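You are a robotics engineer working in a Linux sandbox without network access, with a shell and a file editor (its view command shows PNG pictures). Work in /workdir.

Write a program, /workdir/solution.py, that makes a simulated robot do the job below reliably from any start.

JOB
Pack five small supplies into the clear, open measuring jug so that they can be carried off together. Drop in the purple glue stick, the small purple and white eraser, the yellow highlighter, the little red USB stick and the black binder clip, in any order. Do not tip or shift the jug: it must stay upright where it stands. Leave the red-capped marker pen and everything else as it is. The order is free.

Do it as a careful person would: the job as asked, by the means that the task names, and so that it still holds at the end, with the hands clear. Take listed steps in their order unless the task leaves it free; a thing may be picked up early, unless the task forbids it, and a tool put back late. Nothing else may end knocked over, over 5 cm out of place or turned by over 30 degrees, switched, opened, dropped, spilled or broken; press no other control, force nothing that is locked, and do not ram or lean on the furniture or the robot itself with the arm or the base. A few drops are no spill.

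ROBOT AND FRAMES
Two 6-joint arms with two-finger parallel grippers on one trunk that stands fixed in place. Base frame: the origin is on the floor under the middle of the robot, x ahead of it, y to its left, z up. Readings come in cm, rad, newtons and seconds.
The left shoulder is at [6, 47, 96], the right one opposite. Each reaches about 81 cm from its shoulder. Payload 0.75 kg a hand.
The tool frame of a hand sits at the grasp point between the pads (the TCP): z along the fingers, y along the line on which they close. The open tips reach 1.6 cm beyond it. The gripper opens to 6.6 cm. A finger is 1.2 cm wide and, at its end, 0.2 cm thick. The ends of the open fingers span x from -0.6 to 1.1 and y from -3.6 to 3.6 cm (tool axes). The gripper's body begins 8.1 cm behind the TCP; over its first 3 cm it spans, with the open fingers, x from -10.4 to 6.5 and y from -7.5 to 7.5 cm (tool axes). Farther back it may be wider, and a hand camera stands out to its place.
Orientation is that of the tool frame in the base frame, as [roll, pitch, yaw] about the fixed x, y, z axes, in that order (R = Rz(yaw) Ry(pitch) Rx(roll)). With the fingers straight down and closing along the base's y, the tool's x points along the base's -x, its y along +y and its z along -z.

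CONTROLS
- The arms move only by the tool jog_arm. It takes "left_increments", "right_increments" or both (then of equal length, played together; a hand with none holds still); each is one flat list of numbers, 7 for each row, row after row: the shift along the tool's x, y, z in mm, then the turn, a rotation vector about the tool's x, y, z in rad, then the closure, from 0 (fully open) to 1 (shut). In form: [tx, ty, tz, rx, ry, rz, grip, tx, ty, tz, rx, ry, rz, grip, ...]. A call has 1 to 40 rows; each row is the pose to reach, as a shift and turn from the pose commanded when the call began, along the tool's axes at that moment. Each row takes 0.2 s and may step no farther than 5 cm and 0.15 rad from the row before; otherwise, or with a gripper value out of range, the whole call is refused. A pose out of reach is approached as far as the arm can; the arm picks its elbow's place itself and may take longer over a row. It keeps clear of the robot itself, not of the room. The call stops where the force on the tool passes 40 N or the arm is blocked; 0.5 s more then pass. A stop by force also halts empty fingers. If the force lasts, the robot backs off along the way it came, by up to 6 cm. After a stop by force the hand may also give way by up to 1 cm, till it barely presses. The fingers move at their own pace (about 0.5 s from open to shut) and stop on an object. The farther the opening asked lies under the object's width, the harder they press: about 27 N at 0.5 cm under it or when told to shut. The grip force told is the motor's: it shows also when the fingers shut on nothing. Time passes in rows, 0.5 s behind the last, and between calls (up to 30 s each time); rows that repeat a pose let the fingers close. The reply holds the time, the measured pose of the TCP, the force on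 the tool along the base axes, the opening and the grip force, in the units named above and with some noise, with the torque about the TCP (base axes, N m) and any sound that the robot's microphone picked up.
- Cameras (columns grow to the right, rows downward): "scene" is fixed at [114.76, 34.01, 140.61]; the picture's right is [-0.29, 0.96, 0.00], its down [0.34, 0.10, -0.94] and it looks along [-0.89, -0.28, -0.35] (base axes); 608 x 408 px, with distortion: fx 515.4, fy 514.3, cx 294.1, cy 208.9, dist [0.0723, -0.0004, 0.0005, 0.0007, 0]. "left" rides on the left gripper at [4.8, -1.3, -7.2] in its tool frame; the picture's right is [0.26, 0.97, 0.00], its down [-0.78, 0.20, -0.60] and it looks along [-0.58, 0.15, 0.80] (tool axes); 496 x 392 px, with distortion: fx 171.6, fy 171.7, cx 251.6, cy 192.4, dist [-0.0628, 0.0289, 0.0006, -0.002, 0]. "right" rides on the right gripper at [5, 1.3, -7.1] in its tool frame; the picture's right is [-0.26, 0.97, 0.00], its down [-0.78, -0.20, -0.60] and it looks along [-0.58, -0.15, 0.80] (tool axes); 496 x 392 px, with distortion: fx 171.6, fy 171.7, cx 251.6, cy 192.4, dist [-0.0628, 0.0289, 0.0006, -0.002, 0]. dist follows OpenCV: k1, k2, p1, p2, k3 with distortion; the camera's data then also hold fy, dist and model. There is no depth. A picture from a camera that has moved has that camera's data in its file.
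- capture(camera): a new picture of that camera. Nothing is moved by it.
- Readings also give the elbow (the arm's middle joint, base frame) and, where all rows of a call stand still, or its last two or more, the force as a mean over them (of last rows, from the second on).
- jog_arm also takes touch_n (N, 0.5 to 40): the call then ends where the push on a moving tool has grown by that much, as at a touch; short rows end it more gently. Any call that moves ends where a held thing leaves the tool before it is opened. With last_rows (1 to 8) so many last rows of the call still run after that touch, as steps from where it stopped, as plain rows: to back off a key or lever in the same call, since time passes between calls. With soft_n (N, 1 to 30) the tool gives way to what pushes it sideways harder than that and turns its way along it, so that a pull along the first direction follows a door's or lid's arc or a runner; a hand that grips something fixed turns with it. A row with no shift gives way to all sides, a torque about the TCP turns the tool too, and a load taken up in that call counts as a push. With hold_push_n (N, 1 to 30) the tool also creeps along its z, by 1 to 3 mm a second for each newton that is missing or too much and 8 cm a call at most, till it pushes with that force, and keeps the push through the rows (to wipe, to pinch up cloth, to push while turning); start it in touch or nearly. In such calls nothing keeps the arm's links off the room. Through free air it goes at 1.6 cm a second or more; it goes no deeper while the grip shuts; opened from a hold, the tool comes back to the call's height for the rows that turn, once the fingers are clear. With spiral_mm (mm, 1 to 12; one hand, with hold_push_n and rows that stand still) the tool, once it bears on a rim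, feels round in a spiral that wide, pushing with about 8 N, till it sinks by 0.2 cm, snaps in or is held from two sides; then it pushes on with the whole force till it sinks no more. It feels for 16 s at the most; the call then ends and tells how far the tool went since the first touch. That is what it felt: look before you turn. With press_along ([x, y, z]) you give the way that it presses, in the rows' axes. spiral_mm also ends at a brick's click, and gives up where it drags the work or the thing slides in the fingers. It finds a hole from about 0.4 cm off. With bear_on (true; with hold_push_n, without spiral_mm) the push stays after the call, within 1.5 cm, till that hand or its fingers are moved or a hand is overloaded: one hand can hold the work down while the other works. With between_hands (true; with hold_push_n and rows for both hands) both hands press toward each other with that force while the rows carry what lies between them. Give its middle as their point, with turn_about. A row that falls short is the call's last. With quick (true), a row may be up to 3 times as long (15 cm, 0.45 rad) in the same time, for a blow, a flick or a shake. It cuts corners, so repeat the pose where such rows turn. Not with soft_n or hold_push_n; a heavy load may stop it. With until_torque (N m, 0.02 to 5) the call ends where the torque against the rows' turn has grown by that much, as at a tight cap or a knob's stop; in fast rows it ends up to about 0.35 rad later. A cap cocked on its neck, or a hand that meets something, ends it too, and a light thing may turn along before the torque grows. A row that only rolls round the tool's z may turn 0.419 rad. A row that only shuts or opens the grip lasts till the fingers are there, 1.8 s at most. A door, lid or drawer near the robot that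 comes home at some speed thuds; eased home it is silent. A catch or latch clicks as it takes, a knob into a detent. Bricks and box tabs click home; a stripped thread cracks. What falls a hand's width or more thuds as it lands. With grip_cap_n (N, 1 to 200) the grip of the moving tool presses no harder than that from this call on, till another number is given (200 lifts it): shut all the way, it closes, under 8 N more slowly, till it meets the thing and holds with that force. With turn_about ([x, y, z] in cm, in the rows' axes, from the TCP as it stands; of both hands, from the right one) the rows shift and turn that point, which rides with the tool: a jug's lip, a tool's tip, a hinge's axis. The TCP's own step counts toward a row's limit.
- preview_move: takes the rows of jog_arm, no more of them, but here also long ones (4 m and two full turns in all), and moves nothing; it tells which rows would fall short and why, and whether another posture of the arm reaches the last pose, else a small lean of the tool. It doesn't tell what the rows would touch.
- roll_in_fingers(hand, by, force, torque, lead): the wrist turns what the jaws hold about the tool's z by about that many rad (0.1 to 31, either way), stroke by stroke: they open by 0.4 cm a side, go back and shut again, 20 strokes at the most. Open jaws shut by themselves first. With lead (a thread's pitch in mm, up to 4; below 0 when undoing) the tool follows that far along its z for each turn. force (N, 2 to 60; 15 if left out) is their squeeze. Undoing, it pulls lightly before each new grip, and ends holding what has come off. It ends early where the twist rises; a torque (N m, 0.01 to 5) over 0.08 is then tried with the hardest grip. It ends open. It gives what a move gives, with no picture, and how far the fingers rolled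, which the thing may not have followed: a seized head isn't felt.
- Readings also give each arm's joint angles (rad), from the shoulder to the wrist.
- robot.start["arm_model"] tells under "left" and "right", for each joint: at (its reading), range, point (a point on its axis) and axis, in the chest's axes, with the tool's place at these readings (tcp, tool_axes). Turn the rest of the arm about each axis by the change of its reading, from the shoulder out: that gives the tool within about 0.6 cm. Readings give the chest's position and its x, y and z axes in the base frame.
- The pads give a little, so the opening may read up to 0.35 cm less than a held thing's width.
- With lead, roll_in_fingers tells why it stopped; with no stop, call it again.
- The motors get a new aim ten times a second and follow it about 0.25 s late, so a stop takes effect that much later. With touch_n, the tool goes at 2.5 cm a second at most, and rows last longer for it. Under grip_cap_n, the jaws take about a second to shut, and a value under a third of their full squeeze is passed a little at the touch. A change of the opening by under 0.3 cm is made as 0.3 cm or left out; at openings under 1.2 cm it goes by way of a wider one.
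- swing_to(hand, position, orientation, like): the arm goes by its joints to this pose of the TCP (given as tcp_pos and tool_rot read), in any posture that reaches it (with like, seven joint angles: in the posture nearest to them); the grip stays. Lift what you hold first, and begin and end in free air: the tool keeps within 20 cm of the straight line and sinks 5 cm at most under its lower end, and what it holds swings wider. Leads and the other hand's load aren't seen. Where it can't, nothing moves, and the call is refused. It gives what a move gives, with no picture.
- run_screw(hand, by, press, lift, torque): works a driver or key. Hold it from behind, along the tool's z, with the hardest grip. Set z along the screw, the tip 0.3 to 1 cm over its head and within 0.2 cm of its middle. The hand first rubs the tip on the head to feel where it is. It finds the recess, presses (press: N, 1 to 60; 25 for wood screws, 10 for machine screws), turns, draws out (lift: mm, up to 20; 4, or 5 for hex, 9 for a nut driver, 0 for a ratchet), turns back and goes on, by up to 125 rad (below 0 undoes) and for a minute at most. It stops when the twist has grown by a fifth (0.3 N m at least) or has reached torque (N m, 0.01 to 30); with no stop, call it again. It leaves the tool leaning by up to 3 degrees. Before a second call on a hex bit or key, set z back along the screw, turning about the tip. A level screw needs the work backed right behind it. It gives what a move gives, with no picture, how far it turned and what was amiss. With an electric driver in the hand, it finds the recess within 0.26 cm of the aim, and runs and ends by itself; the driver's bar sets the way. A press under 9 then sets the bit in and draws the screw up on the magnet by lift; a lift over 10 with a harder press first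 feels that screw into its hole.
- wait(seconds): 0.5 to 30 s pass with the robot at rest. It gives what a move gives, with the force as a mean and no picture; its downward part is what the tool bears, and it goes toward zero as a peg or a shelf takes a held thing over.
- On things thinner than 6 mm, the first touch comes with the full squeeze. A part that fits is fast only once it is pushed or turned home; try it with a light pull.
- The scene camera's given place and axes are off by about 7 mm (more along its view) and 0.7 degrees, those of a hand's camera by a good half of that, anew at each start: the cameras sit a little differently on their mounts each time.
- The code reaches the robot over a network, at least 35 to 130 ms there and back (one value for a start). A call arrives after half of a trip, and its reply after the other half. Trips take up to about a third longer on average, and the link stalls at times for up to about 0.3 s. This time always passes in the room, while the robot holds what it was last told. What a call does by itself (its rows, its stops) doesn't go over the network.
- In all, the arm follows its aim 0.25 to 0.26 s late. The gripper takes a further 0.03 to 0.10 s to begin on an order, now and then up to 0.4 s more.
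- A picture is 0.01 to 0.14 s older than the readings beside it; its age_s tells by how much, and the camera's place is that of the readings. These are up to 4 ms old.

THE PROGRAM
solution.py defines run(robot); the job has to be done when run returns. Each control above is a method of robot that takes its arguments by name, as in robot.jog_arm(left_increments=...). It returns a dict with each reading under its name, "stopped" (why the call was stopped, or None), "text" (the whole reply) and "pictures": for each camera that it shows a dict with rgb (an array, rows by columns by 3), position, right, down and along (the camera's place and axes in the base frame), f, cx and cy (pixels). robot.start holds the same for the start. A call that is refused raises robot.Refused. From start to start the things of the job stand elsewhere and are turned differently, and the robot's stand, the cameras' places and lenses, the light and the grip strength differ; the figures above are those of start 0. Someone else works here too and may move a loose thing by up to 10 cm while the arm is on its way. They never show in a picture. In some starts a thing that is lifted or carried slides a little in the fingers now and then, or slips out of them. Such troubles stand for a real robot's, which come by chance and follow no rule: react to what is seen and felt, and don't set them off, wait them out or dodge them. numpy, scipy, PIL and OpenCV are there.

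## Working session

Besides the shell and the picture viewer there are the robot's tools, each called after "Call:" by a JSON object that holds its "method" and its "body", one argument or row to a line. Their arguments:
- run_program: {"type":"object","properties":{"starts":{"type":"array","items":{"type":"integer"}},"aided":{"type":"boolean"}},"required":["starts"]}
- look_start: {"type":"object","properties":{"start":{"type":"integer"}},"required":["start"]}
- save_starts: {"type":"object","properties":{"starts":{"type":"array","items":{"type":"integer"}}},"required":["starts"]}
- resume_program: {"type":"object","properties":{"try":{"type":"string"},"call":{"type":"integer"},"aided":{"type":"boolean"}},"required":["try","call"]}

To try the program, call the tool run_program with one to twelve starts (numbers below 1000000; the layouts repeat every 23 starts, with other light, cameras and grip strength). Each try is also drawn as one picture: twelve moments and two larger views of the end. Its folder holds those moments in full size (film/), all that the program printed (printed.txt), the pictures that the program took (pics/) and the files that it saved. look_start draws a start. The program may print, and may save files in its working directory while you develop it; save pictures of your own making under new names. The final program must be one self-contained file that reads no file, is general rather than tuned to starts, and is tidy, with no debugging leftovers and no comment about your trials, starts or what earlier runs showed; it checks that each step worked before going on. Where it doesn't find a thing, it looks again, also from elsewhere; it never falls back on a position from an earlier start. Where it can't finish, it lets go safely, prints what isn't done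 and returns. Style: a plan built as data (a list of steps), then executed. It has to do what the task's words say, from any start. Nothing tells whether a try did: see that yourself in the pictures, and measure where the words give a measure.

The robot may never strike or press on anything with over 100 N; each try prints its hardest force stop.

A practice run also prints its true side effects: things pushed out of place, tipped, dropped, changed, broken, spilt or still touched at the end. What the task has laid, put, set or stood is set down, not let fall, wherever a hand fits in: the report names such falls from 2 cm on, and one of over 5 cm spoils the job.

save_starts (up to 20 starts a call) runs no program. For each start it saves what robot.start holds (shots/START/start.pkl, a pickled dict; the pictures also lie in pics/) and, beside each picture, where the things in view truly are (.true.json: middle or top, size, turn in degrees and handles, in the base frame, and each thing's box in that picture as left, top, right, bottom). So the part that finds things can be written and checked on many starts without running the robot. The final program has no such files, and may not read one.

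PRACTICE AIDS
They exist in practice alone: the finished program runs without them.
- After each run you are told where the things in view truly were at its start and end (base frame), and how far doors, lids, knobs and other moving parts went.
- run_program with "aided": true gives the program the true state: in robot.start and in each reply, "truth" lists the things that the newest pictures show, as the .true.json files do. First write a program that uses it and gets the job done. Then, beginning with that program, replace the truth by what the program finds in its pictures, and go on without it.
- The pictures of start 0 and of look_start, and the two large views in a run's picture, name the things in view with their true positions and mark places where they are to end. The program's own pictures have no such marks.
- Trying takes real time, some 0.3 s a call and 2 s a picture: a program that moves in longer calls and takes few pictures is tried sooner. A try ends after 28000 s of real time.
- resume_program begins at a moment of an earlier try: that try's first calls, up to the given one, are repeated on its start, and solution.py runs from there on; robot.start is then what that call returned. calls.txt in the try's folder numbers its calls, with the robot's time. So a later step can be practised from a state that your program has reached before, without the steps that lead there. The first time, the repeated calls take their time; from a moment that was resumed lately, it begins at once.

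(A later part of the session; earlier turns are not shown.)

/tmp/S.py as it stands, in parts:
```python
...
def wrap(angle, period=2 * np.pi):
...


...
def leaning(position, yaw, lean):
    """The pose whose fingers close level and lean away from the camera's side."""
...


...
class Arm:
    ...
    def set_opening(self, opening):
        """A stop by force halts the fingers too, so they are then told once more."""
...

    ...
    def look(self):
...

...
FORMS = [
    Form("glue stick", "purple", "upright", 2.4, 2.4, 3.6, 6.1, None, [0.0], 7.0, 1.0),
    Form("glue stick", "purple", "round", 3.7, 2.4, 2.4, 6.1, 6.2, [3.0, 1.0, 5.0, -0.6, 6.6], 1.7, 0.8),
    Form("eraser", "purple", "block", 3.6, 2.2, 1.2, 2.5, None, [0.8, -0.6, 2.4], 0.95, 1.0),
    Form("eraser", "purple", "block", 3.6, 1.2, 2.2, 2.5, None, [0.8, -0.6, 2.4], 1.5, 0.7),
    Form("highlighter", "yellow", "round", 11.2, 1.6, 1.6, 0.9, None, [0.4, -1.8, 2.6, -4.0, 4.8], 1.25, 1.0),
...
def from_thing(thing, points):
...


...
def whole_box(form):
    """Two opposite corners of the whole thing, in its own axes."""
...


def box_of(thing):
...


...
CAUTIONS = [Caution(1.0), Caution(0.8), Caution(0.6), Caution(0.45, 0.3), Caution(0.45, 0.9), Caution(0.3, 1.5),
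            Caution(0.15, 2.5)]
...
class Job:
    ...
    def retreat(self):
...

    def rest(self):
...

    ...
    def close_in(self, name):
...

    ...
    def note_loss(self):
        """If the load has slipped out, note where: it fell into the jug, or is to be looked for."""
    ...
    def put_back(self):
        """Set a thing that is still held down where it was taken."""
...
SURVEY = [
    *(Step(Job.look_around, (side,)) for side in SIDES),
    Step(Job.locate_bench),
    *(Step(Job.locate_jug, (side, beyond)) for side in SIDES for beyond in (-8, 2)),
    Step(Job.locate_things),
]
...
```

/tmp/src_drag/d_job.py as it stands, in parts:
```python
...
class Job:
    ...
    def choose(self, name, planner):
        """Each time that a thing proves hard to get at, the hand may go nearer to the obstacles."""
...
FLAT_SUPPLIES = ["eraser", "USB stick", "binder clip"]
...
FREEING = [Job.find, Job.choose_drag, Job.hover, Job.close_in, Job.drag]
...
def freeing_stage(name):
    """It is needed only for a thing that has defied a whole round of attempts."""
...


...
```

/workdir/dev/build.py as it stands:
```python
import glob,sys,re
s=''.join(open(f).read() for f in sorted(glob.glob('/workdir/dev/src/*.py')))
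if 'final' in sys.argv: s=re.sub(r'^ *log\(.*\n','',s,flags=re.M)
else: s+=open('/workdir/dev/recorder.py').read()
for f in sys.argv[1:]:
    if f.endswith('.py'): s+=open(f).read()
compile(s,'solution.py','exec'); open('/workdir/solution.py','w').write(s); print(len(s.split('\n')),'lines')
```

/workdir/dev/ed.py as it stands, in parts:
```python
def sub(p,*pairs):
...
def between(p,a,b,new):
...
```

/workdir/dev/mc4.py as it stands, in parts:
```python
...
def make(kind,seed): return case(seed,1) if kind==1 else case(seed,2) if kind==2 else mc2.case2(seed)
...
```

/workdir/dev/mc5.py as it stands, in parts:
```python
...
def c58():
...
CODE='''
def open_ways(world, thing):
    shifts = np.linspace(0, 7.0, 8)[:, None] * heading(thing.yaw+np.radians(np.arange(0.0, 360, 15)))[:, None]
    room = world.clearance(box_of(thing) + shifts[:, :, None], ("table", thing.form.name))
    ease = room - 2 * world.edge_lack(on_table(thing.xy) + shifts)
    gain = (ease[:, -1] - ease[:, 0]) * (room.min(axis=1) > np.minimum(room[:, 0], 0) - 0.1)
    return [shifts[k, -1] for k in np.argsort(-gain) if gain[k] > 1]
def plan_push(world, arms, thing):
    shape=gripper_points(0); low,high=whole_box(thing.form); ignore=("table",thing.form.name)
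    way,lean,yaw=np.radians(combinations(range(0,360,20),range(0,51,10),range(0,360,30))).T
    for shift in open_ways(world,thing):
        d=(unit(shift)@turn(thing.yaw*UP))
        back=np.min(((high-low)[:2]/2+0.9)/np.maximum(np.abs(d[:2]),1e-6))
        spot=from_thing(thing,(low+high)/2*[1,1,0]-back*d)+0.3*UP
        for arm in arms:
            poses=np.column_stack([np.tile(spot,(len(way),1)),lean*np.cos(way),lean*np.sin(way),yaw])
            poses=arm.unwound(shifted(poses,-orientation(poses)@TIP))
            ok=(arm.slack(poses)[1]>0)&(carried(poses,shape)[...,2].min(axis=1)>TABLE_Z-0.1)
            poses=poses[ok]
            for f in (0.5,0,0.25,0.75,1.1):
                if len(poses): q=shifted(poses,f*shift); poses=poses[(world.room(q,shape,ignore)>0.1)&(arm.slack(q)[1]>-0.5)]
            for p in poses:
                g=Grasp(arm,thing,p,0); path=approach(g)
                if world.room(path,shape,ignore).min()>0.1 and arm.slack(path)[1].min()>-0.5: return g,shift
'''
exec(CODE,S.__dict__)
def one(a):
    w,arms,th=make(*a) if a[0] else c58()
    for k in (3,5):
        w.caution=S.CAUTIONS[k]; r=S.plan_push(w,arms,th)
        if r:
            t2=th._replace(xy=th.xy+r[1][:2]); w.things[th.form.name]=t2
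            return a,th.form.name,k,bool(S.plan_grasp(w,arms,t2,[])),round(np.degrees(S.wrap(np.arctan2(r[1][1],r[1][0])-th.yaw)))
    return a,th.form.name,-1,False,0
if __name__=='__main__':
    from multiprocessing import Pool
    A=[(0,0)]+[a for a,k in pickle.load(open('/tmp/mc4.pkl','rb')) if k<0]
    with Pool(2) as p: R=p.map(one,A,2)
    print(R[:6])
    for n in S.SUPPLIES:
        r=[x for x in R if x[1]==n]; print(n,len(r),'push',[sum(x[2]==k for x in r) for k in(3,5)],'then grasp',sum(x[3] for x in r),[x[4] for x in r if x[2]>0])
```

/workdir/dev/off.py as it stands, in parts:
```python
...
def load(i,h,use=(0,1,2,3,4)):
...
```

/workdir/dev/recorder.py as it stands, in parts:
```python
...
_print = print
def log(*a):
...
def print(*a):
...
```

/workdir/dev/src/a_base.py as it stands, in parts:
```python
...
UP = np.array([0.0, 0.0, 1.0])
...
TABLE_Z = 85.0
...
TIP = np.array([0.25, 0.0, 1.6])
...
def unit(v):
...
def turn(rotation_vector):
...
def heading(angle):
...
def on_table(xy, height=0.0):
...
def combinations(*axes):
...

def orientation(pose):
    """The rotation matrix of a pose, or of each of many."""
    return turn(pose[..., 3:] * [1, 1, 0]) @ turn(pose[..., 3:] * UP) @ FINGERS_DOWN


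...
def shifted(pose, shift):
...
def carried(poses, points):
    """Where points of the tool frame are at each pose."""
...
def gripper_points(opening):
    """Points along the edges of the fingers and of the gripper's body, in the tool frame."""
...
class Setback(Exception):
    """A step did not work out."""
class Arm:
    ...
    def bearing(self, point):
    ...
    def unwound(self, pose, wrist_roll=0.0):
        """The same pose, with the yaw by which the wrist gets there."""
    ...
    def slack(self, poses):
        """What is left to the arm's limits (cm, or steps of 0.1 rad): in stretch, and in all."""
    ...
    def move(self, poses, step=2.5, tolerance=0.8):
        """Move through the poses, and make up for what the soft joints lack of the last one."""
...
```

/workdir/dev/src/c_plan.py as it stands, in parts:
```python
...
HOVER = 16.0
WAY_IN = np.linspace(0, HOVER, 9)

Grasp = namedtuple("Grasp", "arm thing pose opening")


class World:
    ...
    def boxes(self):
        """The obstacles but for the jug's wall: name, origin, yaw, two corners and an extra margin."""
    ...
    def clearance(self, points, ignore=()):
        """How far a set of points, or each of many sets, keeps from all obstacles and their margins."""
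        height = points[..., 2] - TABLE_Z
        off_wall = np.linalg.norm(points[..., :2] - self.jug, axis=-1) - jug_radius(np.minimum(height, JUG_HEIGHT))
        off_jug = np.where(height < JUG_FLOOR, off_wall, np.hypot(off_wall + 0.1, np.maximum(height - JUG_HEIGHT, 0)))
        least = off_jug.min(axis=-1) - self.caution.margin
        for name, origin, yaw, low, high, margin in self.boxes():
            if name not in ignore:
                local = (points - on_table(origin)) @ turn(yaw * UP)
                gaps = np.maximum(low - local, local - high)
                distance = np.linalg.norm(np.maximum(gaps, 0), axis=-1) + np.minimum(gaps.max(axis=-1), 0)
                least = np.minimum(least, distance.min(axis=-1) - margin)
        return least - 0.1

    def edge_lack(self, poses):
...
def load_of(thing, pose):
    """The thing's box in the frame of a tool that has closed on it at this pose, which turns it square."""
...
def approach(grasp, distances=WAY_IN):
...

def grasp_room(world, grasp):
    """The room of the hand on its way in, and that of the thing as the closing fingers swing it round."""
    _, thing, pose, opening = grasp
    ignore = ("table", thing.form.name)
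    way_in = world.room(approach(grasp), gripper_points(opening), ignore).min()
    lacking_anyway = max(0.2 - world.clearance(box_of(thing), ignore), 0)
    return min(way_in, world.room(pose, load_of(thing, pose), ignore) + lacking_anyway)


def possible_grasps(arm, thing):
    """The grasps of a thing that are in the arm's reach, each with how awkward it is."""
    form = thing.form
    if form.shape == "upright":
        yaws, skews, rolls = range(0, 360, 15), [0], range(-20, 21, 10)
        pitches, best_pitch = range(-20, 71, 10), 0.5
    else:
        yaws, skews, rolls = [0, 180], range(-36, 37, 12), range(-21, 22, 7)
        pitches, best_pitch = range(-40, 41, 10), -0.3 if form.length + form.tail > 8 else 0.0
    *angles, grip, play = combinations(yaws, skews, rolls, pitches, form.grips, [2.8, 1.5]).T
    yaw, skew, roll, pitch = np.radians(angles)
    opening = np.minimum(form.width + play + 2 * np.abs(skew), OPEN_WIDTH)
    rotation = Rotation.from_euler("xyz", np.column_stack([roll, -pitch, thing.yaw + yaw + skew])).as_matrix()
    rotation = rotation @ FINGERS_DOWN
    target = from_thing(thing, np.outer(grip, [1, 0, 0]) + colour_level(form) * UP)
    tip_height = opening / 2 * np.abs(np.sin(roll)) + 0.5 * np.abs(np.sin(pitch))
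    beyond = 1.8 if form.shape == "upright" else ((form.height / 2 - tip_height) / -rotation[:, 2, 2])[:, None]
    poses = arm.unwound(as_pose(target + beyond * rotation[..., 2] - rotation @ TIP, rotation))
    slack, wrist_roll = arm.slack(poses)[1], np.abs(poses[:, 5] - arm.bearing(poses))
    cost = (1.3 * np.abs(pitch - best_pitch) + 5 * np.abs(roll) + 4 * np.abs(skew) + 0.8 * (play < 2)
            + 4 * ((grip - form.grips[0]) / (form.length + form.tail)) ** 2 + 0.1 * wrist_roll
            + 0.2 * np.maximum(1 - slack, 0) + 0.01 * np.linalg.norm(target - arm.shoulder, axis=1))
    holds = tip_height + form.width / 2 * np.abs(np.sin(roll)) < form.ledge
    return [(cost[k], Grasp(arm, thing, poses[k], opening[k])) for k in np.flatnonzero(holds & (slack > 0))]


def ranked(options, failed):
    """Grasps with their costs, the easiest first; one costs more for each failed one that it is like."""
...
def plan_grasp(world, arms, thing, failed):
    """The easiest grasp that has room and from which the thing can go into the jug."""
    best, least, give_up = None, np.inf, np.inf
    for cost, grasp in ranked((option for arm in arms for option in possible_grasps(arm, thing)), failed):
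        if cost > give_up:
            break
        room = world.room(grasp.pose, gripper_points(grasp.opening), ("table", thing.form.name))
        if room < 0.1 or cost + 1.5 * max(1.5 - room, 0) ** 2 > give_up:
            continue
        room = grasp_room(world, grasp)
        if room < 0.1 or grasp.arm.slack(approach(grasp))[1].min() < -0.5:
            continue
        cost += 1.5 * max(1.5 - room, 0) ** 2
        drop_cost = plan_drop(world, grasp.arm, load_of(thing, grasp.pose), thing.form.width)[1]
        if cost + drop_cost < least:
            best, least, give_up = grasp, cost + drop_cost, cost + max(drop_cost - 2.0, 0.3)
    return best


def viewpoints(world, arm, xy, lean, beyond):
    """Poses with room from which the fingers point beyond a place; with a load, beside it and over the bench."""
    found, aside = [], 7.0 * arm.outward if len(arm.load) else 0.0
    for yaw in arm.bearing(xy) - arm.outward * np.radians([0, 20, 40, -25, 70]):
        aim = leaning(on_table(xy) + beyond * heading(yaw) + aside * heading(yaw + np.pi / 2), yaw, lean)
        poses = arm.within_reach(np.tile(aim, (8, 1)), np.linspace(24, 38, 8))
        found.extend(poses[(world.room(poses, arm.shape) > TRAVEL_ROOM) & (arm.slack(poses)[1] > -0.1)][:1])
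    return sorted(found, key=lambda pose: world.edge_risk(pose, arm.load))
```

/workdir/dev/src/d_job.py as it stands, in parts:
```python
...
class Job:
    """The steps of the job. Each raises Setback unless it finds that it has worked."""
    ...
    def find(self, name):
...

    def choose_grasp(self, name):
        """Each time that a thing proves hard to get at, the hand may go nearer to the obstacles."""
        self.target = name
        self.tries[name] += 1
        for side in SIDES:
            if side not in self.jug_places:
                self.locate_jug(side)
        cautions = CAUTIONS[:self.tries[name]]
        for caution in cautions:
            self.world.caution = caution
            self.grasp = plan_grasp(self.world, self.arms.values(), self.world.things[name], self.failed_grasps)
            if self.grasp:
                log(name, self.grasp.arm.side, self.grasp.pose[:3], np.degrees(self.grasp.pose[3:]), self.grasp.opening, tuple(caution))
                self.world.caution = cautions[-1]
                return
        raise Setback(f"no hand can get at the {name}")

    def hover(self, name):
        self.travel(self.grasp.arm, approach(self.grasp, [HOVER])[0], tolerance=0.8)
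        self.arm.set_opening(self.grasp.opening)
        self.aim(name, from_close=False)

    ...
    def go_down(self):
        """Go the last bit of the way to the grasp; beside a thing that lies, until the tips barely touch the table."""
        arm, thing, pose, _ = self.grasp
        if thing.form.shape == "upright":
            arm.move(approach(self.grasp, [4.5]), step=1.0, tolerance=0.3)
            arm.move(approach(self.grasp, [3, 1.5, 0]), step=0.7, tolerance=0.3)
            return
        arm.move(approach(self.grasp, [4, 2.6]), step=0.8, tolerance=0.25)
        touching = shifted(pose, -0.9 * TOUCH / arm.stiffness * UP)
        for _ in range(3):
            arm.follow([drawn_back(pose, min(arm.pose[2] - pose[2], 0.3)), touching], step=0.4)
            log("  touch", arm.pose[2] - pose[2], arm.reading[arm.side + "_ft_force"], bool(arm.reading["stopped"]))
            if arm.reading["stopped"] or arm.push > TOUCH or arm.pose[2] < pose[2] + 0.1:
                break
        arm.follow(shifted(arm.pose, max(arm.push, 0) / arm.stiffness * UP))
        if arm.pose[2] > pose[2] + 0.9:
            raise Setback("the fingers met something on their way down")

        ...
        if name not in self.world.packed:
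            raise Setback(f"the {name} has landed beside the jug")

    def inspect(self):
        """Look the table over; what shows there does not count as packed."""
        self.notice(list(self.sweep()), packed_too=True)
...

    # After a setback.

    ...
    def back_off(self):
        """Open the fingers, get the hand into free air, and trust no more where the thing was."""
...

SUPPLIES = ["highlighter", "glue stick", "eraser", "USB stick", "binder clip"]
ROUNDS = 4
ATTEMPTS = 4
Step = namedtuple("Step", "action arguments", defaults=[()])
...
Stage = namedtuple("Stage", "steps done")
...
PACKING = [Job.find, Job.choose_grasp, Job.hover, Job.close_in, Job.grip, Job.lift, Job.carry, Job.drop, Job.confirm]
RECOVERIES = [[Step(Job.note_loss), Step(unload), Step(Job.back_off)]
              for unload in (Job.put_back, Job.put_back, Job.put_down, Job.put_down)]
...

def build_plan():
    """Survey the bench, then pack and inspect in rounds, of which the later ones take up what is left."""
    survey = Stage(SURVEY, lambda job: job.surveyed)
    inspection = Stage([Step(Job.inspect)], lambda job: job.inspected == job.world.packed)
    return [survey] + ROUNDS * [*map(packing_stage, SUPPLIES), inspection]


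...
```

```bash
cd /workdir/dev && cp -r src /tmp/src_034 && python - <<'EOF'
from ed import *
sub('src/a_base.py',
'''def orientation(pose):''','''def box_distance(points, origin, yaw, low, high):
    """How far a set of points, or each of many sets, keeps from a box that is turned about a place on the table."""
    local = (points - on_table(origin)) @ turn(yaw * UP)
    gaps = np.maximum(low - local, local - high)
    return np.min(np.linalg.norm(np.maximum(gaps, 0), axis=-1) + np.minimum(gaps.max(axis=-1), 0), axis=-1)


def orientation(pose):''')
sub('src/c_plan.py',
'''        for name, origin, yaw, low, high, margin in self.boxes():
            if name not in ignore:
                local = (points - on_table(origin)) @ turn(yaw * UP)
                gaps = np.maximum(low - local, local - high)
                distance = np.linalg.norm(np.maximum(gaps, 0), axis=-1) + np.minimum(gaps.max(axis=-1), 0)
                least = np.minimum(least, distance.min(axis=-1) - margin)
''','''        for name, *box, margin in self.boxes():
            if name not in ignore:
                least = np.minimum(least, box_distance(points, *box) - margin)
''',
'''WAY_IN = np.linspace(0, HOVER, 9)

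Grasp = namedtuple("Grasp", "arm thing pose opening")''','''WAY_IN = np.linspace(0, HOVER, 9)
NUDGE_LENGTH = 7.0

# A way for a hand to get at a thing. With a nudge, the fingers stay shut and push the thing by that shift.
Grasp = namedtuple("Grasp", "arm thing pose opening nudge", defaults=[None])''')
between('src/c_plan.py','def grasp_room','def possible_grasps','''def hand_path(grasp):
    if grasp.nudge is None:
        return approach(grasp)
    return np.vstack([approach(grasp), np.linspace(grasp.pose, shifted(grasp.pose, grasp.nudge), 7)])


def grasp_room(world, grasp):
    """The room of the hand on its way, and that of the thing as the closing fingers swing it round."""
    _, thing, pose, opening, nudge = grasp
    ignore = ("table", thing.form.name)
    room = world.room(hand_path(grasp), gripper_points(opening), ignore).min()
    if nudge is not None:
        return room
    lacking_anyway = max(0.2 - world.clearance(box_of(thing), ignore), 0)
    return min(room, world.room(pose, load_of(thing, pose), ignore) + lacking_anyway)


''')
sub('src/c_plan.py','grasp.arm.slack(approach(grasp))','grasp.arm.slack(hand_path(grasp))',
'def viewpoints','''def open_ways(world, thing):
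    """The shifts, fairly square to its sides, by which a thing gets more room and meets nothing; the best first."""
    angles = thing.yaw + np.radians(combinations((0, 180), (-15, 0, 15, 60, 75, 90, 105, 120)).sum(axis=1))
    shifts = np.linspace(0, NUDGE_LENGTH, 8)[:, None] * heading(angles)[:, None]
    room = world.clearance(box_of(thing) + shifts[:, :, None], ("table", thing.form.name))
    ease = room - 2 * world.edge_lack(on_table(thing.xy) + shifts)
    gain = (ease[:, -1] - ease[:, 0]) * (room.min(axis=1) > np.minimum(room[:, 0], 0) - 0.1)
    return [shifts[k, -1] for k in np.argsort(-gain) if gain[k] > 1]


def possible_nudges(world, arm, thing, shift):
    """The ways to set the shut fingertips down behind a thing that have reach and room, each with how awkward it is."""
    form, shape = thing.form, gripper_points(0)
    box = thing.xy, thing.yaw, *whole_box(form)
    spots = from_thing(thing, [form.grips[0], 0, 0]) - np.arange(1, 8, 0.1)[:, None] * unit(shift)
    spot = spots[np.argmax(box_distance(spots[:, None], *box) > 1.1)]
    way, lean, yaw = np.radians(combinations(range(0, 360, 20), range(10, 51, 10), range(0, 360, 30))).T
    poses = np.column_stack([spot + 0.5 * np.sin(lean)[:, None] * UP, lean * np.cos(way), lean * np.sin(way), yaw])
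    poses = arm.unwound(shifted(poses, -orientation(poses) @ TIP))
    cost = lean + 0.5 * np.abs(orientation(poses)[..., 0] @ unit(shift)) + 0.1 * np.abs(poses[:, 5] - arm.bearing(spot))
    points = carried(poses, shape)
    tips_lowest = np.all(points[..., 2] - TABLE_Z > 0.1 * (TIP[2] - shape[:, 2]) - 0.05, axis=1)
    usable = tips_lowest & (box_distance(points, *box) > 0.35) & (arm.slack(poses)[1] > 0)
    rooms = world.clearance(points[usable], ("table", form.name))
    return [(awkwardness + 1.5 * max(1.5 - room, 0) ** 2, Grasp(arm, thing, pose, 0, shift))
            for awkwardness, pose, room in zip(cost[usable], poses[usable], rooms) if room > 0.1]


def plan_nudge(world, arms, thing, failed):
    """The easiest way to push a cramped thing into the open."""
    for shift in open_ways(world, thing):
        options = (option for arm in arms for option in possible_nudges(world, arm, thing, shift))
        for _, grasp in ranked(options, failed)[:40]:
            if grasp_room(world, grasp) > 0.1 and grasp.arm.slack(hand_path(grasp))[1].min() > -0.5:
                return grasp
    return None


def viewpoints''')
sub('src/d_job.py',
 'def choose_grasp(self, name):','def choose(self, name, planner):',
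 '''        self.tries[name] += 1
''','',
 'plan_grasp(self.world','planner(self.world',
 '    def hover(self','''    def choose_grasp(self, name):
        self.tries[name] += 1
        self.choose(name, plan_grasp)

    def hover(self''',
 'arm, thing, pose, _ = self.grasp','arm, thing, pose, _, _ = self.grasp',
 '    # After a setback.','''    # Freeing a thing that lies where no hand can take it.

    def choose_nudge(self, name):
        self.choose(name, plan_nudge)

    def nudge(self, name):
        self.go_down()
        self.arm.move(shifted(self.arm.pose, self.grasp.nudge + 0.1 * UP), step=0.5, tolerance=1.5)
        log("  nudged", self.grasp.nudge, self.arm.pose[:3] - self.grasp.pose[:3], self.arm.reading[self.arm.side + "_ft_force"])
        self.back_off()
        self.find(name)
        if np.linalg.norm(self.world.things[name].xy - self.last_seen[name]) < NUDGE_LENGTH / 3:
            raise Setback(f"the {name} has not come along with the fingers")

    # After a setback.''',
 'SUPPLIES = ["highlighter", "glue stick", "eraser", "USB stick", "binder clip"]','''FLAT_SUPPLIES = ["eraser", "USB stick", "binder clip"]
SUPPLIES = ["highlighter", "glue stick", *FLAT_SUPPLIES]''',
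 'RECOVERIES = [[','FREEING = [Job.find, Job.choose_nudge, Job.hover, Job.close_in, Job.nudge]\nRECOVERIES = [[',
 'def build_plan','''def freeing_stage(name):
    """It is needed only for a thing that has defied a whole round of attempts."""
    return Stage([Step(action, (name,)) for action in FREEING],
                 lambda job: name in job.world.packed or job.tries[name] < ATTEMPTS)


def build_plan''',
 'then pack and inspect','then free, pack and inspect',
 '[*map(packing_stage','[*map(freeing_stage, FLAT_SUPPLIES), *map(packing_stage')
EOF
python build.py; sed -i "s/^exec(CODE,S.__dict__)//; s/S.plan_push(w,arms,th)/S.plan_nudge(w,arms,th,[]); r=r and (r,r.nudge)/" mc5.py; time OMP_NUM_THREADS=1 OPENBLAS_NUM_THREADS=1 timeout 570 python mc5.py; cat x_near.py; cat rig.py
```

```text
1588 lines
[((0, 0), 'binder clip', -1, False, 0), ((1, 51), 'eraser', 3, False, 0), ((1, 199), 'USB stick', 3, False, 165), ((1, 443), 'binder clip', -1, False, 0), ((1, 605), 'glue stick', -1, False, 0), ((1, 652), 'USB stick', -1, False, 0)]
highlighter 7 push [1, 1] then grasp 2 [-15, -15]
glue stick 10 push [4, 1] then grasp 4 [165, -180, -165, 0, 0]
eraser 31 push [11, 2] then grasp 11 [0, 15, 15, -165, -15, -15, 15, -15, -60, -180, 165, -180, -180]
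USB stick 30 push [15, 0] then grasp 11 [165, -15, 0, 15, 165, 0, -15, 165, 165, 165, -180, -165, 165, 15, 165]
binder clip 26 push [12, 1] then grasp 10 [165, 165, -180, -180, 105, -180, -60, 165, -165, 165, 180, -60, 165]

# test rig: first set some things down right beside the jug, then run the real plan from scratch
_real = _run
def _run(robot):
    job = Job(robot); rng = np.random.default_rng(int(abs(robot.start['left_ft_force'][1]) * 100 + robot.start['pictures']['left']['rgb'].sum()) % 100000)
    for s in SURVEY: s.action(job, *s.arguments)
    w = job.world
    for name in (rng.choice(['USB stick', 'binder clip', 'highlighter']), 'eraser'):
        try:
            name = str(name)
            for a in PACKING[:6]: a(job, name)
            arm, th, pose, op, _ = job.grasp; f = th.form; best = None
            mid = carried(pose, arm.load).mean(axis=0); w.caution = Caution(0.0)
            # set it down tangentially, as near as the hand allows
            for gap in (4, 6, 8, 9, 10, 11):
                for b in arm.outward * np.radians(rng.uniform(45, 125, 12)):
                    for flip in (1, -1):
                        t = wrap(b + flip * np.pi / 2 - th.yaw); R = turn(t * UP); c = on_table(w.jug, mid[2] - 85) + (4.7 + f.width / 2 + gap) * heading(b)
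                        p = arm.unwound(np.append(c + R @ (pose[:3] - mid), R @ pose[3:] + t * UP)); g = Grasp(arm, th._replace(xy=c[:2]), p, op)
                        if best is None and c[0] > w.bench[0] + 5 and arm.slack(p)[1] > 0 and arm.slack(approach(g))[1].min() > -.5 and w.room(approach(g), np.vstack([gripper_points(op), arm.load]), ('table',)).min() > 1.0: best = g
            if best: job.grasp = best
            job.put_back(); job.back_off(); job.last_seen[name] = best.thing.xy; job.find(name)
            # shove it home with the shut fingertips
            th = w.things[name]; c = box_of(th).mean(axis=0); n = heading(th.yaw + np.pi / 2); n *= np.sign(n[:2] @ (c[:2] - w.jug))
            gap = n[:2] @ (c[:2] - w.jug) - 4.75 - f.width / 2
            flat = name != 'highlighter'
            tip = on_table(th.xy, f.height + .2) if flat else on_table((c + 2.2 * n)[:2], 0.6)
            p = arm.unwound(leaning(tip, np.arctan2(-n[1], -n[0]), 0.78)); p = shifted(p, -orientation(p) @ TIP)
            job.grasp = Grasp(arm, th, p, 0 if flat else 6.0, n); job.hover(name); job.arm.move(approach(job.grasp, [10, 5.5]), step=1.5); job.go_down()
            th = w.things[name]; gap = n[:2] @ (box_of(th).mean(axis=0)[:2] - w.jug) - 4.75 - f.width / 2
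            if flat: arm.wipe(-(gap - 0.3) * n)
            else: arm.move(shifted(job.grasp.pose, -(gap + 0.9) * n), step=0.2, tolerance=0.4)
            job.back_off()
        except Exception as e:
            _print('rig', name, repr(e)[:90]); job.note_loss(); job.put_back(); job.back_off()
    job.tries.clear(); job.failed_grasps.clear(); log('RIG DONE')
    class Ready(Job):
        def __new__(cls, robot): return job
    globals()['Job'] = Ready
    _real(robot)
import sys,glob,re,numpy as np
size={'eraser':(6.1,2.2),'highlighter':(12.1,1.6),'usb stick':(5.8,1.9),'binder clip':(5.3,3.2)}
for f in sorted(glob.glob('/workdir/runs/%s/log.txt'%sys.argv[1])):
    T={}; done=False; o=[]
    for l in open(f):
        m=re.search(r'truth (.*?) \[(.*)\]',l)
        if m: T[m[1]]=np.array(m[2].split(),float)
        if 'RIG DONE' in l:
            done=True; J=T['measuring jug']; a=np.radians(J[3]); j=J[:2]-1.4*np.array([np.cos(a),np.sin(a)])
            for n,s in size.items():
                p=T[n]; a=np.radians(p[3]); d=j-p[:2]; loc=np.abs([d@[np.cos(a),np.sin(a)],d@[-np.sin(a),np.cos(a)]]); g=np.linalg.norm(np.maximum(loc-np.array(s)/2,0))-4.7
                if g<3: o.append('%s gap %.1f'%(n[:3],g))
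        elif done and ('PRINT' in l or 'STOP' in l): o.append(l.split()[0]+' '+re.sub(r'\bthe ','',l.split(None,3)[3].strip()).replace('choose_grasp: no hand can get at','NG')[:50])
        elif done and re.search(r'\] 0 \(',l): o.append(l.split()[0]+' DRAG '+l.split()[2][:3])
    print(f.split('/')[3],'jug moved',(T['measuring jug']-J)[[0,1,3]].round(1),'; '.join(o))
real	1m57.130s
user	3m39.846s
sys	0m9.641s
```

```bash
cd /workdir/dev && python - <<'EOF'
from ed import *
between('src/c_plan.py','    spots = from_thing(thing, [form.grips[0]','    points = carried(poses, shape)\n    tips_lowest','''    line = from_thing(thing, [form.grips[0], 0, 0]) - np.arange(1, 8, 0.1)[:, None] * unit(shift)
    *angles, gap = combinations(range(0, 360, 20), range(10, 51, 10), range(0, 360, 30), (1.1, 1.7, 2.3)).T
    way, lean, yaw = np.radians(angles)
    tips = line[np.searchsorted(box_distance(line[:, None], *box), gap)] + 0.5 * np.sin(lean)[:, None] * UP
    poses = np.column_stack([tips, lean * np.cos(way), lean * np.sin(way), yaw])
    poses = arm.unwound(shifted(poses, -orientation(poses) @ TIP))
    edgewise, wrist_roll = np.abs(orientation(poses)[..., 0] @ unit(shift)), np.abs(poses[:, 5] - arm.bearing(poses))
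    cost = lean + 0.5 * gap + 0.5 * edgewise + 0.1 * wrist_roll
''')
sub('src/c_plan.py','NUDGE_LENGTH = 7.0','NUDGE_LENGTH = 9.0')
EOF
python build.py; sed -i 's/th.xy+r\[1\]\[:2\]/th.xy+0.88*r[1][:2]/; s/if k<0\]$/if k<0 and make(*a)[2].form.name in S.FLAT_SUPPLIES]/' mc5.py; time OMP_NUM_THREADS=1 OPENBLAS_NUM_THREADS=1 timeout 570 python mc5.py
```

```text
1590 lines
[((0, 0), 'binder clip', -1, False, 0), ((1, 51), 'eraser', 3, True, 0), ((1, 199), 'USB stick', 3, False, 165), ((1, 443), 'binder clip', -1, False, 0), ((1, 652), 'USB stick', 3, True, -120), ((3, 46), 'eraser', 3, False, -15)]
highlighter 0 push [0, 0] then grasp 0 []
glue stick 0 push [0, 0] then grasp 0 []
eraser 31 push [11, 1] then grasp 11 [0, -15, -165, -15, -180, 15, -15, 60, -180, 165, -180, -180]
USB stick 30 push [12, 0] then grasp 9 [165, -120, -15, 0, 0, 0, -15, 165, 165, 165, -180, 165]
binder clip 26 push [12, 5] then grasp 11 [165, 165, -180, 0, -180, -180, -180, 105, -180, -60, 165, -90, 90, -180, 180, -60, -180]
real	5m4.175s
user	9m22.678s
sys	0m24.590s
```

```bash
cd /workdir/dev && cat > t19.py <<'EOF'
from mc5 import *
import inspect
for a in ((0,0),(1,443)):
    w,arms,th=make(*a) if a[0] else c58()
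    for k in (3,5,6):
        w.caution=S.CAUTIONS[k]
        for s in S.open_ways(w,th):
            O=[o for arm in arms for o in S.possible_nudges(w,arm,th,s)]
            O=S.ranked(O,[])
            r=[(S.grasp_room(w,g),g.arm.slack(S.hand_path(g))[1].min()) for c,g in O[:200]]
            print(a,k,round(np.degrees(S.wrap(np.arctan2(s[1],s[0])-th.yaw))),len(O),[i for i,x in enumerate(r) if x[0]>.1 and x[1]>-.5][:3],np.max(r,axis=0) if r else '')
EOF
python t19.py
```

```text
(0, 0) 3 60 0 [] 
(0, 0) 3 15 0 [] 
(0, 0) 3 75 0 [] 
(0, 0) 3 0 0 [] 
(0, 0) 3 90 0 [] 
(0, 0) 3 120 0 [] 
(0, 0) 3 105 0 [] 
(0, 0) 3 -15 0 [] 
(0, 0) 5 60 0 [] 
(0, 0) 5 75 0 [] 
(0, 0) 5 15 0 [] 
(0, 0) 5 90 0 [] 
(0, 0) 5 120 0 [] 
(0, 0) 5 105 0 [] 
(0, 0) 5 0 0 [] 
(0, 0) 5 -15 0 [] 
(0, 0) 6 60 0 [] 
(0, 0) 6 120 1 [] [-0.2  1.6]
(0, 0) 6 105 0 [] 
(0, 0) 6 75 0 [] 
(0, 0) 6 15 0 [] 
(0, 0) 6 90 0 [] 
(0, 0) 6 0 0 [] 
(0, 0) 6 -15 0 [] 
(1, 443) 3 15 0 [] 
(1, 443) 3 0 0 [] 
(1, 443) 3 -15 0 [] 
(1, 443) 3 60 0 [] 
(1, 443) 3 75 0 [] 
(1, 443) 5 15 0 [] 
(1, 443) 5 0 0 [] 
(1, 443) 5 -15 0 [] 
(1, 443) 5 60 0 [] 
(1, 443) 5 75 0 [] 
(1, 443) 6 15 0 [] 
(1, 443) 6 0 0 [] 
(1, 443) 6 -15 0 [] 
(1, 443) 6 60 0 [] 
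(1, 443) 6 75 0 [] 
```

```bash
cd /workdir/dev && cat > x_wire.py <<'EOF'

def _run(robot):
    job = Job(robot)
    for s in SURVEY: s.action(job, *s.arguments)
    name = 'binder clip'
    for at, lean in ((3.0, 0.0), (2.3, 0.55), (3.5, 0.55), (3.0, -0.5)):
        try:
            job.find(name); job.choose_grasp(name)
            arm, th, pose, op, _ = job.grasp
            yaw = th.yaw + (np.pi if abs(wrap(th.yaw - pose[5])) > 1.6 else 0)
            p = arm.unwound(leaning(from_thing(th, np.array([at, 0, 0.5 * abs(np.sin(lean))])), yaw, lean)); p = shifted(p, -orientation(p) @ TIP)
            job.grasp = Grasp(arm, th, p, 4.2)
            if arm.slack(p)[1] < 0 or grasp_room(job.world, job.grasp) < 0: _print(at, lean, 'skip'); job.grasp = None; continue
            job.hover(name); job.close_in(name); job.go_down(); arm.set_opening(0); w0 = arm.width; log('WIRE', at, lean, w0)
            arm.load = load_of(job.grasp.thing, arm.pose)
            job.retreat(); arm.look()
            t = [x for x in robot.capture(camera='scene').get('truth', []) + robot.capture(camera=arm.side).get('truth', []) if x['name'] == name]
            _print(at, lean, 'width', w0, arm.width, 'z', round(arm.pose[2], 1), t and (t[0]['centre'], t[0].get('tilt'), t[0]['size']))
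            job.put_back(); job.back_off()
        except Setback as e:
            _print(at, lean, e); job.note_loss(); job.put_back(); job.back_off()
    job.rest()
EOF
python build.py x_wire.py
```

```text
1612 lines
```

Call:
{"method": "run_program", "body": {
  "starts": [0,3],
  "aided": true
}}

```text
start 0: the program ran to its end; ended at 203 s after 143 calls; force stops 0; side effects: none; picture: runs/035_start0/film.png
truly, at the start (base frame, cm): glue stick middle [52.4, 4.6, 89.8], turned -77.0 degrees; measuring jug middle [37.0, 2.2, 92.2], turned 82.0 degrees; eraser middle [35.3, 15.9, 85.6], turned -24.0 degrees; highlighter middle [49.6, -26.7, 85.8], turned 139.0 degrees; usb stick middle [33.3, -14.5, 85.4], turned -41.0 degrees; binder clip middle [39.0, -35.0, 85.8], turned 177.0 degrees; marker pen middle [44.0, 27.0, 85.9], turned 0.0 degrees
truly, at the end (base frame, cm): glue stick middle [52.4, 4.6, 89.8], turned -77.0 degrees; measuring jug middle [37.0, 2.2, 92.2], turned 82.0 degrees; eraser middle [35.3, 15.9, 85.6], turned -24.0 degrees; highlighter middle [49.6, -26.7, 85.8], turned 139.0 degrees; usb stick middle [33.3, -14.5, 85.4], turned -41.0 degrees; binder clip middle [39.1, -35.2, 85.8], turned 175.0 degrees; marker pen middle [44.0, 27.0, 85.9], turned 0.0 degrees
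truly, parts that move: pen case lid turns from 0 (shut) to 100 (open) degrees: -0 at the start, -0 to -0 on the way, -0 at the end; pen case lid turns from 0 (shut) to 100 (open) degrees: -0 at the start, -0 to -0 on the way, -0 at the end; pen case lid turns from 0 (shut) to 100 (open) degrees: -0 at the start, -0 to -0 on the way, -0 at the end
3.0 0.0 width 1.34 1.33 z 92.6 ([39.2, -38.2, 91.8], 0, [3.2, 5.3, 1.7])
2.3 0.55 width 1.34 1.34 z 91.7 ([38.5, -35.0, 90.7], 2, [3.2, 5.3, 1.7])
3.5 0.55 width 1.33 1.33 z 91.7 ([38.7, -35.0, 90.7], 2, [3.2, 5.3, 1.7])
3.0 -0.5 width 1.33 1.33 z 92.6 ([39.3, -35.1, 91.9], 0, [3.2, 5.3, 1.7])
setbacks -1 cpu 15

start 3: the program ran to its end; ended at 113 s after 77 calls; force stops 0; side effects: none; picture: runs/035_start3/film.png
truly, at the start (base frame, cm): glue stick middle [56.1, 9.4, 89.8], turned -129.0 degrees; measuring jug middle [45.3, -5.4, 92.2], turned 3.0 degrees; eraser middle [55.0, 16.3, 85.6], turned 74.0 degrees; highlighter middle [58.7, -16.0, 85.8], turned -86.0 degrees; usb stick middle [40.2, -18.2, 85.4], turned 97.0 degrees; binder clip middle [41.7, -31.5, 85.8], turned 121.0 degrees; marker pen middle [49.0, 22.0, 85.9], turned 0.0 degrees
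truly, at the end (base frame, cm): glue stick middle [56.1, 9.4, 89.8], turned -129.0 degrees; measuring jug middle [45.3, -5.4, 92.2], turned 3.0 degrees; eraser middle [55.0, 16.3, 85.6], turned 74.0 degrees; highlighter middle [58.7, -16.0, 85.8], turned -86.0 degrees; usb stick middle [40.2, -18.2, 85.4], turned 97.0 degrees; binder clip middle [41.6, -31.9, 85.8], turned 118.0 degrees; marker pen middle [49.0, 22.0, 85.9], turned 0.0 degrees
truly, parts that move: pen case lid turns from 0 (shut) to 100 (open) degrees: -0 at the start, -0 to -0 on the way, -0 at the end
3.0 0.0 stopped in row 5 (right hand): the held thing left the tool; the commanded pose is now the measured one
2.3 0.55 skip
3.5 0.55 skip
3.0 -0.5 width 1.32 1.32 z 104.5 ([42.2, -31.9, 103.9], 2, [3.2, 5.3, 1.7])
setbacks -1 cpu 12
```

```bash
cd /workdir/dev && grep -n -i "clip\|WIRE\|STOP\|touch" /workdir/runs/035_start3/log.txt | cut -c1-150 | head -30; cat calls.py; python calls.py 035_start3 40 50
```

```text
6:  1   0.0       truth binder clip [ 41.7 -31.5  85.8 121.    0. ]
17: 33  48.0 bench [34.78 52.84] handles [6.] ['eraser', 'glue stick', 'highlighter', 'USB stick', 'marker pen', 'binder clip']
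19: 33  48.0 binder clip right [ 43.06 -29.54  86.6 ] [ 0.   -0.   30.62] 6.00 (1.0, 0.0)
24: 42  63.6   touch -0.04 [-1.3, -2.5, 16.0] False
25: 44  65.8       truth binder clip [ 41.6 -31.4  85.9 120.    1. ]
26: 44  65.8 WIRE 3.00 0.00 1.33
27: 45  68.0 STOP stopped in row 5 (right hand): the held thing left the tool; the commanded pose is now the measured one
28: 45  68.0       truth binder clip [ 41.5 -32.   85.8 119.    0. ]
30: 50  74.3 binder clip right [ 43.2  -30.14  86.6 ] [ 0.   -0.   29.98] 6.00 (1.0, 0.0)
32: 50  74.3 binder clip right [ 43.2  -30.14  86.6 ] [ 0.   -0.   29.98] 6.00 (1.0, 0.0)
34: 50  74.3 binder clip right [ 43.2  -30.14  86.6 ] [ 0.   -0.   29.98] 6.00 (1.0, 0.0)
39: 58  86.0   touch 0.12 [12.5, 6.3, -0.7] False
40: 59  87.0   touch -0.01 [3.8, 1.6, -0.4] False
41: 61  89.2       truth binder clip [ 41.5 -32.   85.9 118.    0. ]
42: 61  89.2 WIRE 3.00 -0.50 1.32
43: 62  92.5       truth binder clip [ 42.2 -31.9 103.8 118.    2. ]
44: 63  92.5       truth binder clip [ 42.2 -31.9 103.9 118.    2. ]
45: 66  94.5       truth binder clip [ 42.5 -31.9 110.8 118.    7. ]
46: 67  96.4       truth binder clip [ 46.8 -28.7 102.2 119.    6. ]
47: 68  97.2       truth binder clip [ 47.1 -28.7 100.8 119.    4. ]
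48: 69  99.4       truth binder clip [ 43.8 -30.7  88.9 119.    6. ]
49: 70 100.4       truth binder clip [ 43.7 -30.7  90.6 118.    4. ]
50: 71 101.8       truth binder clip [ 42.5 -31.3  88.1 118.    4. ]
51: 72 104.0       truth binder clip [ 41.7 -31.8  86.  118.    3. ]
52: 72 104.0   touch 0.23 [15.7, 7.8, 1.5] False
53: 73 105.0       truth binder clip [ 41.6 -31.8  85.9 118.    2. ]
54: 73 105.0   touch 0.08 [12.9, 5.9, 3.7] False
55: 74 105.8       truth binder clip [ 41.6 -31.8  85.9 118.    1. ]
56: 75 107.2       truth binder clip [ 41.6 -31.9  85.8 118.    0. ]
import sys,pickle,glob,numpy as np
np.set_printoptions(precision=2,suppress=True,linewidth=200)
L=pickle.load(open(glob.glob('/workdir/runs/%s/log.pkl'%sys.argv[1])[0],'rb'))
for i in range(int(sys.argv[2]),min(len(L),int(sys.argv[3])+1)):
    n,k,o=L[i]
    if n!='jog_arm' or isinstance(o,str): print(i,n,o if isinstance(o,str) else k); continue
    h='left' if 'left_increments' in k else 'right'; r=np.reshape(k[h+'_increments'],(-1,7))
    print(i,'%.1f'%o['time_s'],h[0],len(r),np.array(o[h+'_tcp_pos']),np.degrees(o[h+'_tool_rot']).round(),'F',np.round(o[h+'_ft_force']),'w',o[h+'_grip_width'],np.array(o[h+'_joint angles'])[[0,1,3,4,5,6]],(o['stopped'] or '')[:60])
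40 capture {'camera': 'right'}
41 61.4 r 4 [ 40.54 -31.42  89.51] [ 178.    5. -149.] F [ 3. -1.  6.] w 4.2 [ 0.4   0.15  1.96  0.05  0.95 -0.16] 
42 63.6 r 8 [ 40.44 -31.49  86.69] [ 178.    5. -150.] F [-1. -2. 16.] w 4.18 [ 0.4   0.2   1.99  0.05  0.87 -0.16] 
43 64.4 r 1 [ 40.43 -31.5   86.71] [ 178.    5. -150.] F [-5. -3.  4.] w 4.19 [ 0.4   0.2   1.99  0.05  0.87 -0.16] 
44 65.8 r 3 [ 40.36 -31.51  86.7 ] [ 178.    4. -150.] F [-6. -2.  3.] w 1.33 [ 0.41  0.2   1.99  0.05  0.87 -0.16] 
45 68.0 r 5 [ 41.26 -31.58  91.13] [ 178.    2. -150.] F [-5. -3. -2.] w 0.0 [ 0.39  0.18  1.86  0.04  1.08 -0.16] stopped in row 5 (right hand): the held thing left the tool;
46 69.4 r 3 [ 41.26 -31.53  91.14] [ 178.    2. -150.] F [-5. -0. -1.] w 4.17 [ 0.39  0.18  1.86  0.05  1.08 -0.16] 
47 71.0 r 5 [ 41.07 -31.57  95.98] [ 178.    1. -149.] F [ 1.  1. -9.] w 4.17 [ 0.39  0.12  1.76  0.04  1.26 -0.16] 
48 72.9 r 6 [ 42.58 -30.25 109.86] [ 178.    5. -154.] F [-8. -4. -8.] w 4.17 [ 0.41  0.09  1.33  0.04  1.63 -0.05] 
49 74.3 r 3 [ 42.57 -30.23 110.02] [ 178.    5. -154.] F [-3. -1. -5.] w 6.57 [ 0.41  0.09  1.32  0.04  1.63 -0.04] 
50 capture {'camera': 'right'}
```

```bash
cd /workdir/dev && cat > mc6.py <<'EOF'
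from mc5 import *
def setg(k,g): S.FORMS[k].grips[:]=g
def one(a):
    out=[]
    for V in (0,1):
        setg(8,[-0.3,3.0] if V==0 else [-0.3,2.2,3.5]); setg(2,[0.8,-0.6,2.4,-1.2,3.6] if V==0 else [0.8,-1.1,2.0,3.4]); setg(5,[0.3,-1.0,1.2,-1.7,3.0] if V==0 else [0.3,-1.6,1.6])
        w,arms,th=make(*a) if a[0] else c58(); r=-1
        for k in (3,6):
            w.caution=S.CAUTIONS[k]
            if S.plan_grasp(w,arms,th,[]): r=k; break
        out.append(r)
    return a,th.form.name,out
if __name__=='__main__':
    from multiprocessing import Pool
    A=[(0,0)]+[a for a,k in pickle.load(open('/tmp/mc4.pkl','rb')) if k<0 and make(*a)[2].form.name in S.FLAT_SUPPLIES]
    with Pool(2) as p: R=p.map(one,A,2)
    print(R[:5])
    for n in S.FLAT_SUPPLIES:
        r=[x[2] for x in R if x[1]==n]; print(n,len(r),[[sum(x[V]==k for x in r) for k in(3,6)] for V in(0,1)])
EOF
time OMP_NUM_THREADS=1 OPENBLAS_NUM_THREADS=1 timeout 570 python mc6.py
cat > x_wire.py <<'EOF'

FORMS[8].grips[:] = [3.0]
SUPPLIES[:] = ['binder clip']
EOF
python build.py x_wire.py
```

```text
[((0, 0), 'binder clip', [3, 3]), ((1, 51), 'eraser', [-1, -1]), ((1, 199), 'USB stick', [-1, -1]), ((1, 443), 'binder clip', [3, 3]), ((1, 652), 'USB stick', [3, 6])]
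eraser 31 [[0, 3], [0, 2]]
USB stick 30 [[4, 2], [0, 3]]
binder clip 26 [[5, 0], [5, 0]]
1593 lines
real	6m25.850s
user	10m29.348s
sys	0m1.037s
```

```bash
cd /workdir/dev && cat > x_wire.py <<'EOF'

FORMS[8].grips[:] = [3.0]
FORMS[5].grips[:] = [2.9]
SUPPLIES[:] = ['USB stick', 'binder clip']
_pg = possible_grasps
def possible_grasps(arm, thing):
    # prefer the steep lean from the tail's side that a cramped place would need
    return [(c + 6 * abs(orientation(g.pose)[:, 2] @ heading(thing.yaw) + 0.55), g) for c, g in _pg(arm, thing)]
EOF
python build.py x_wire.py
```

```text
1598 lines
```

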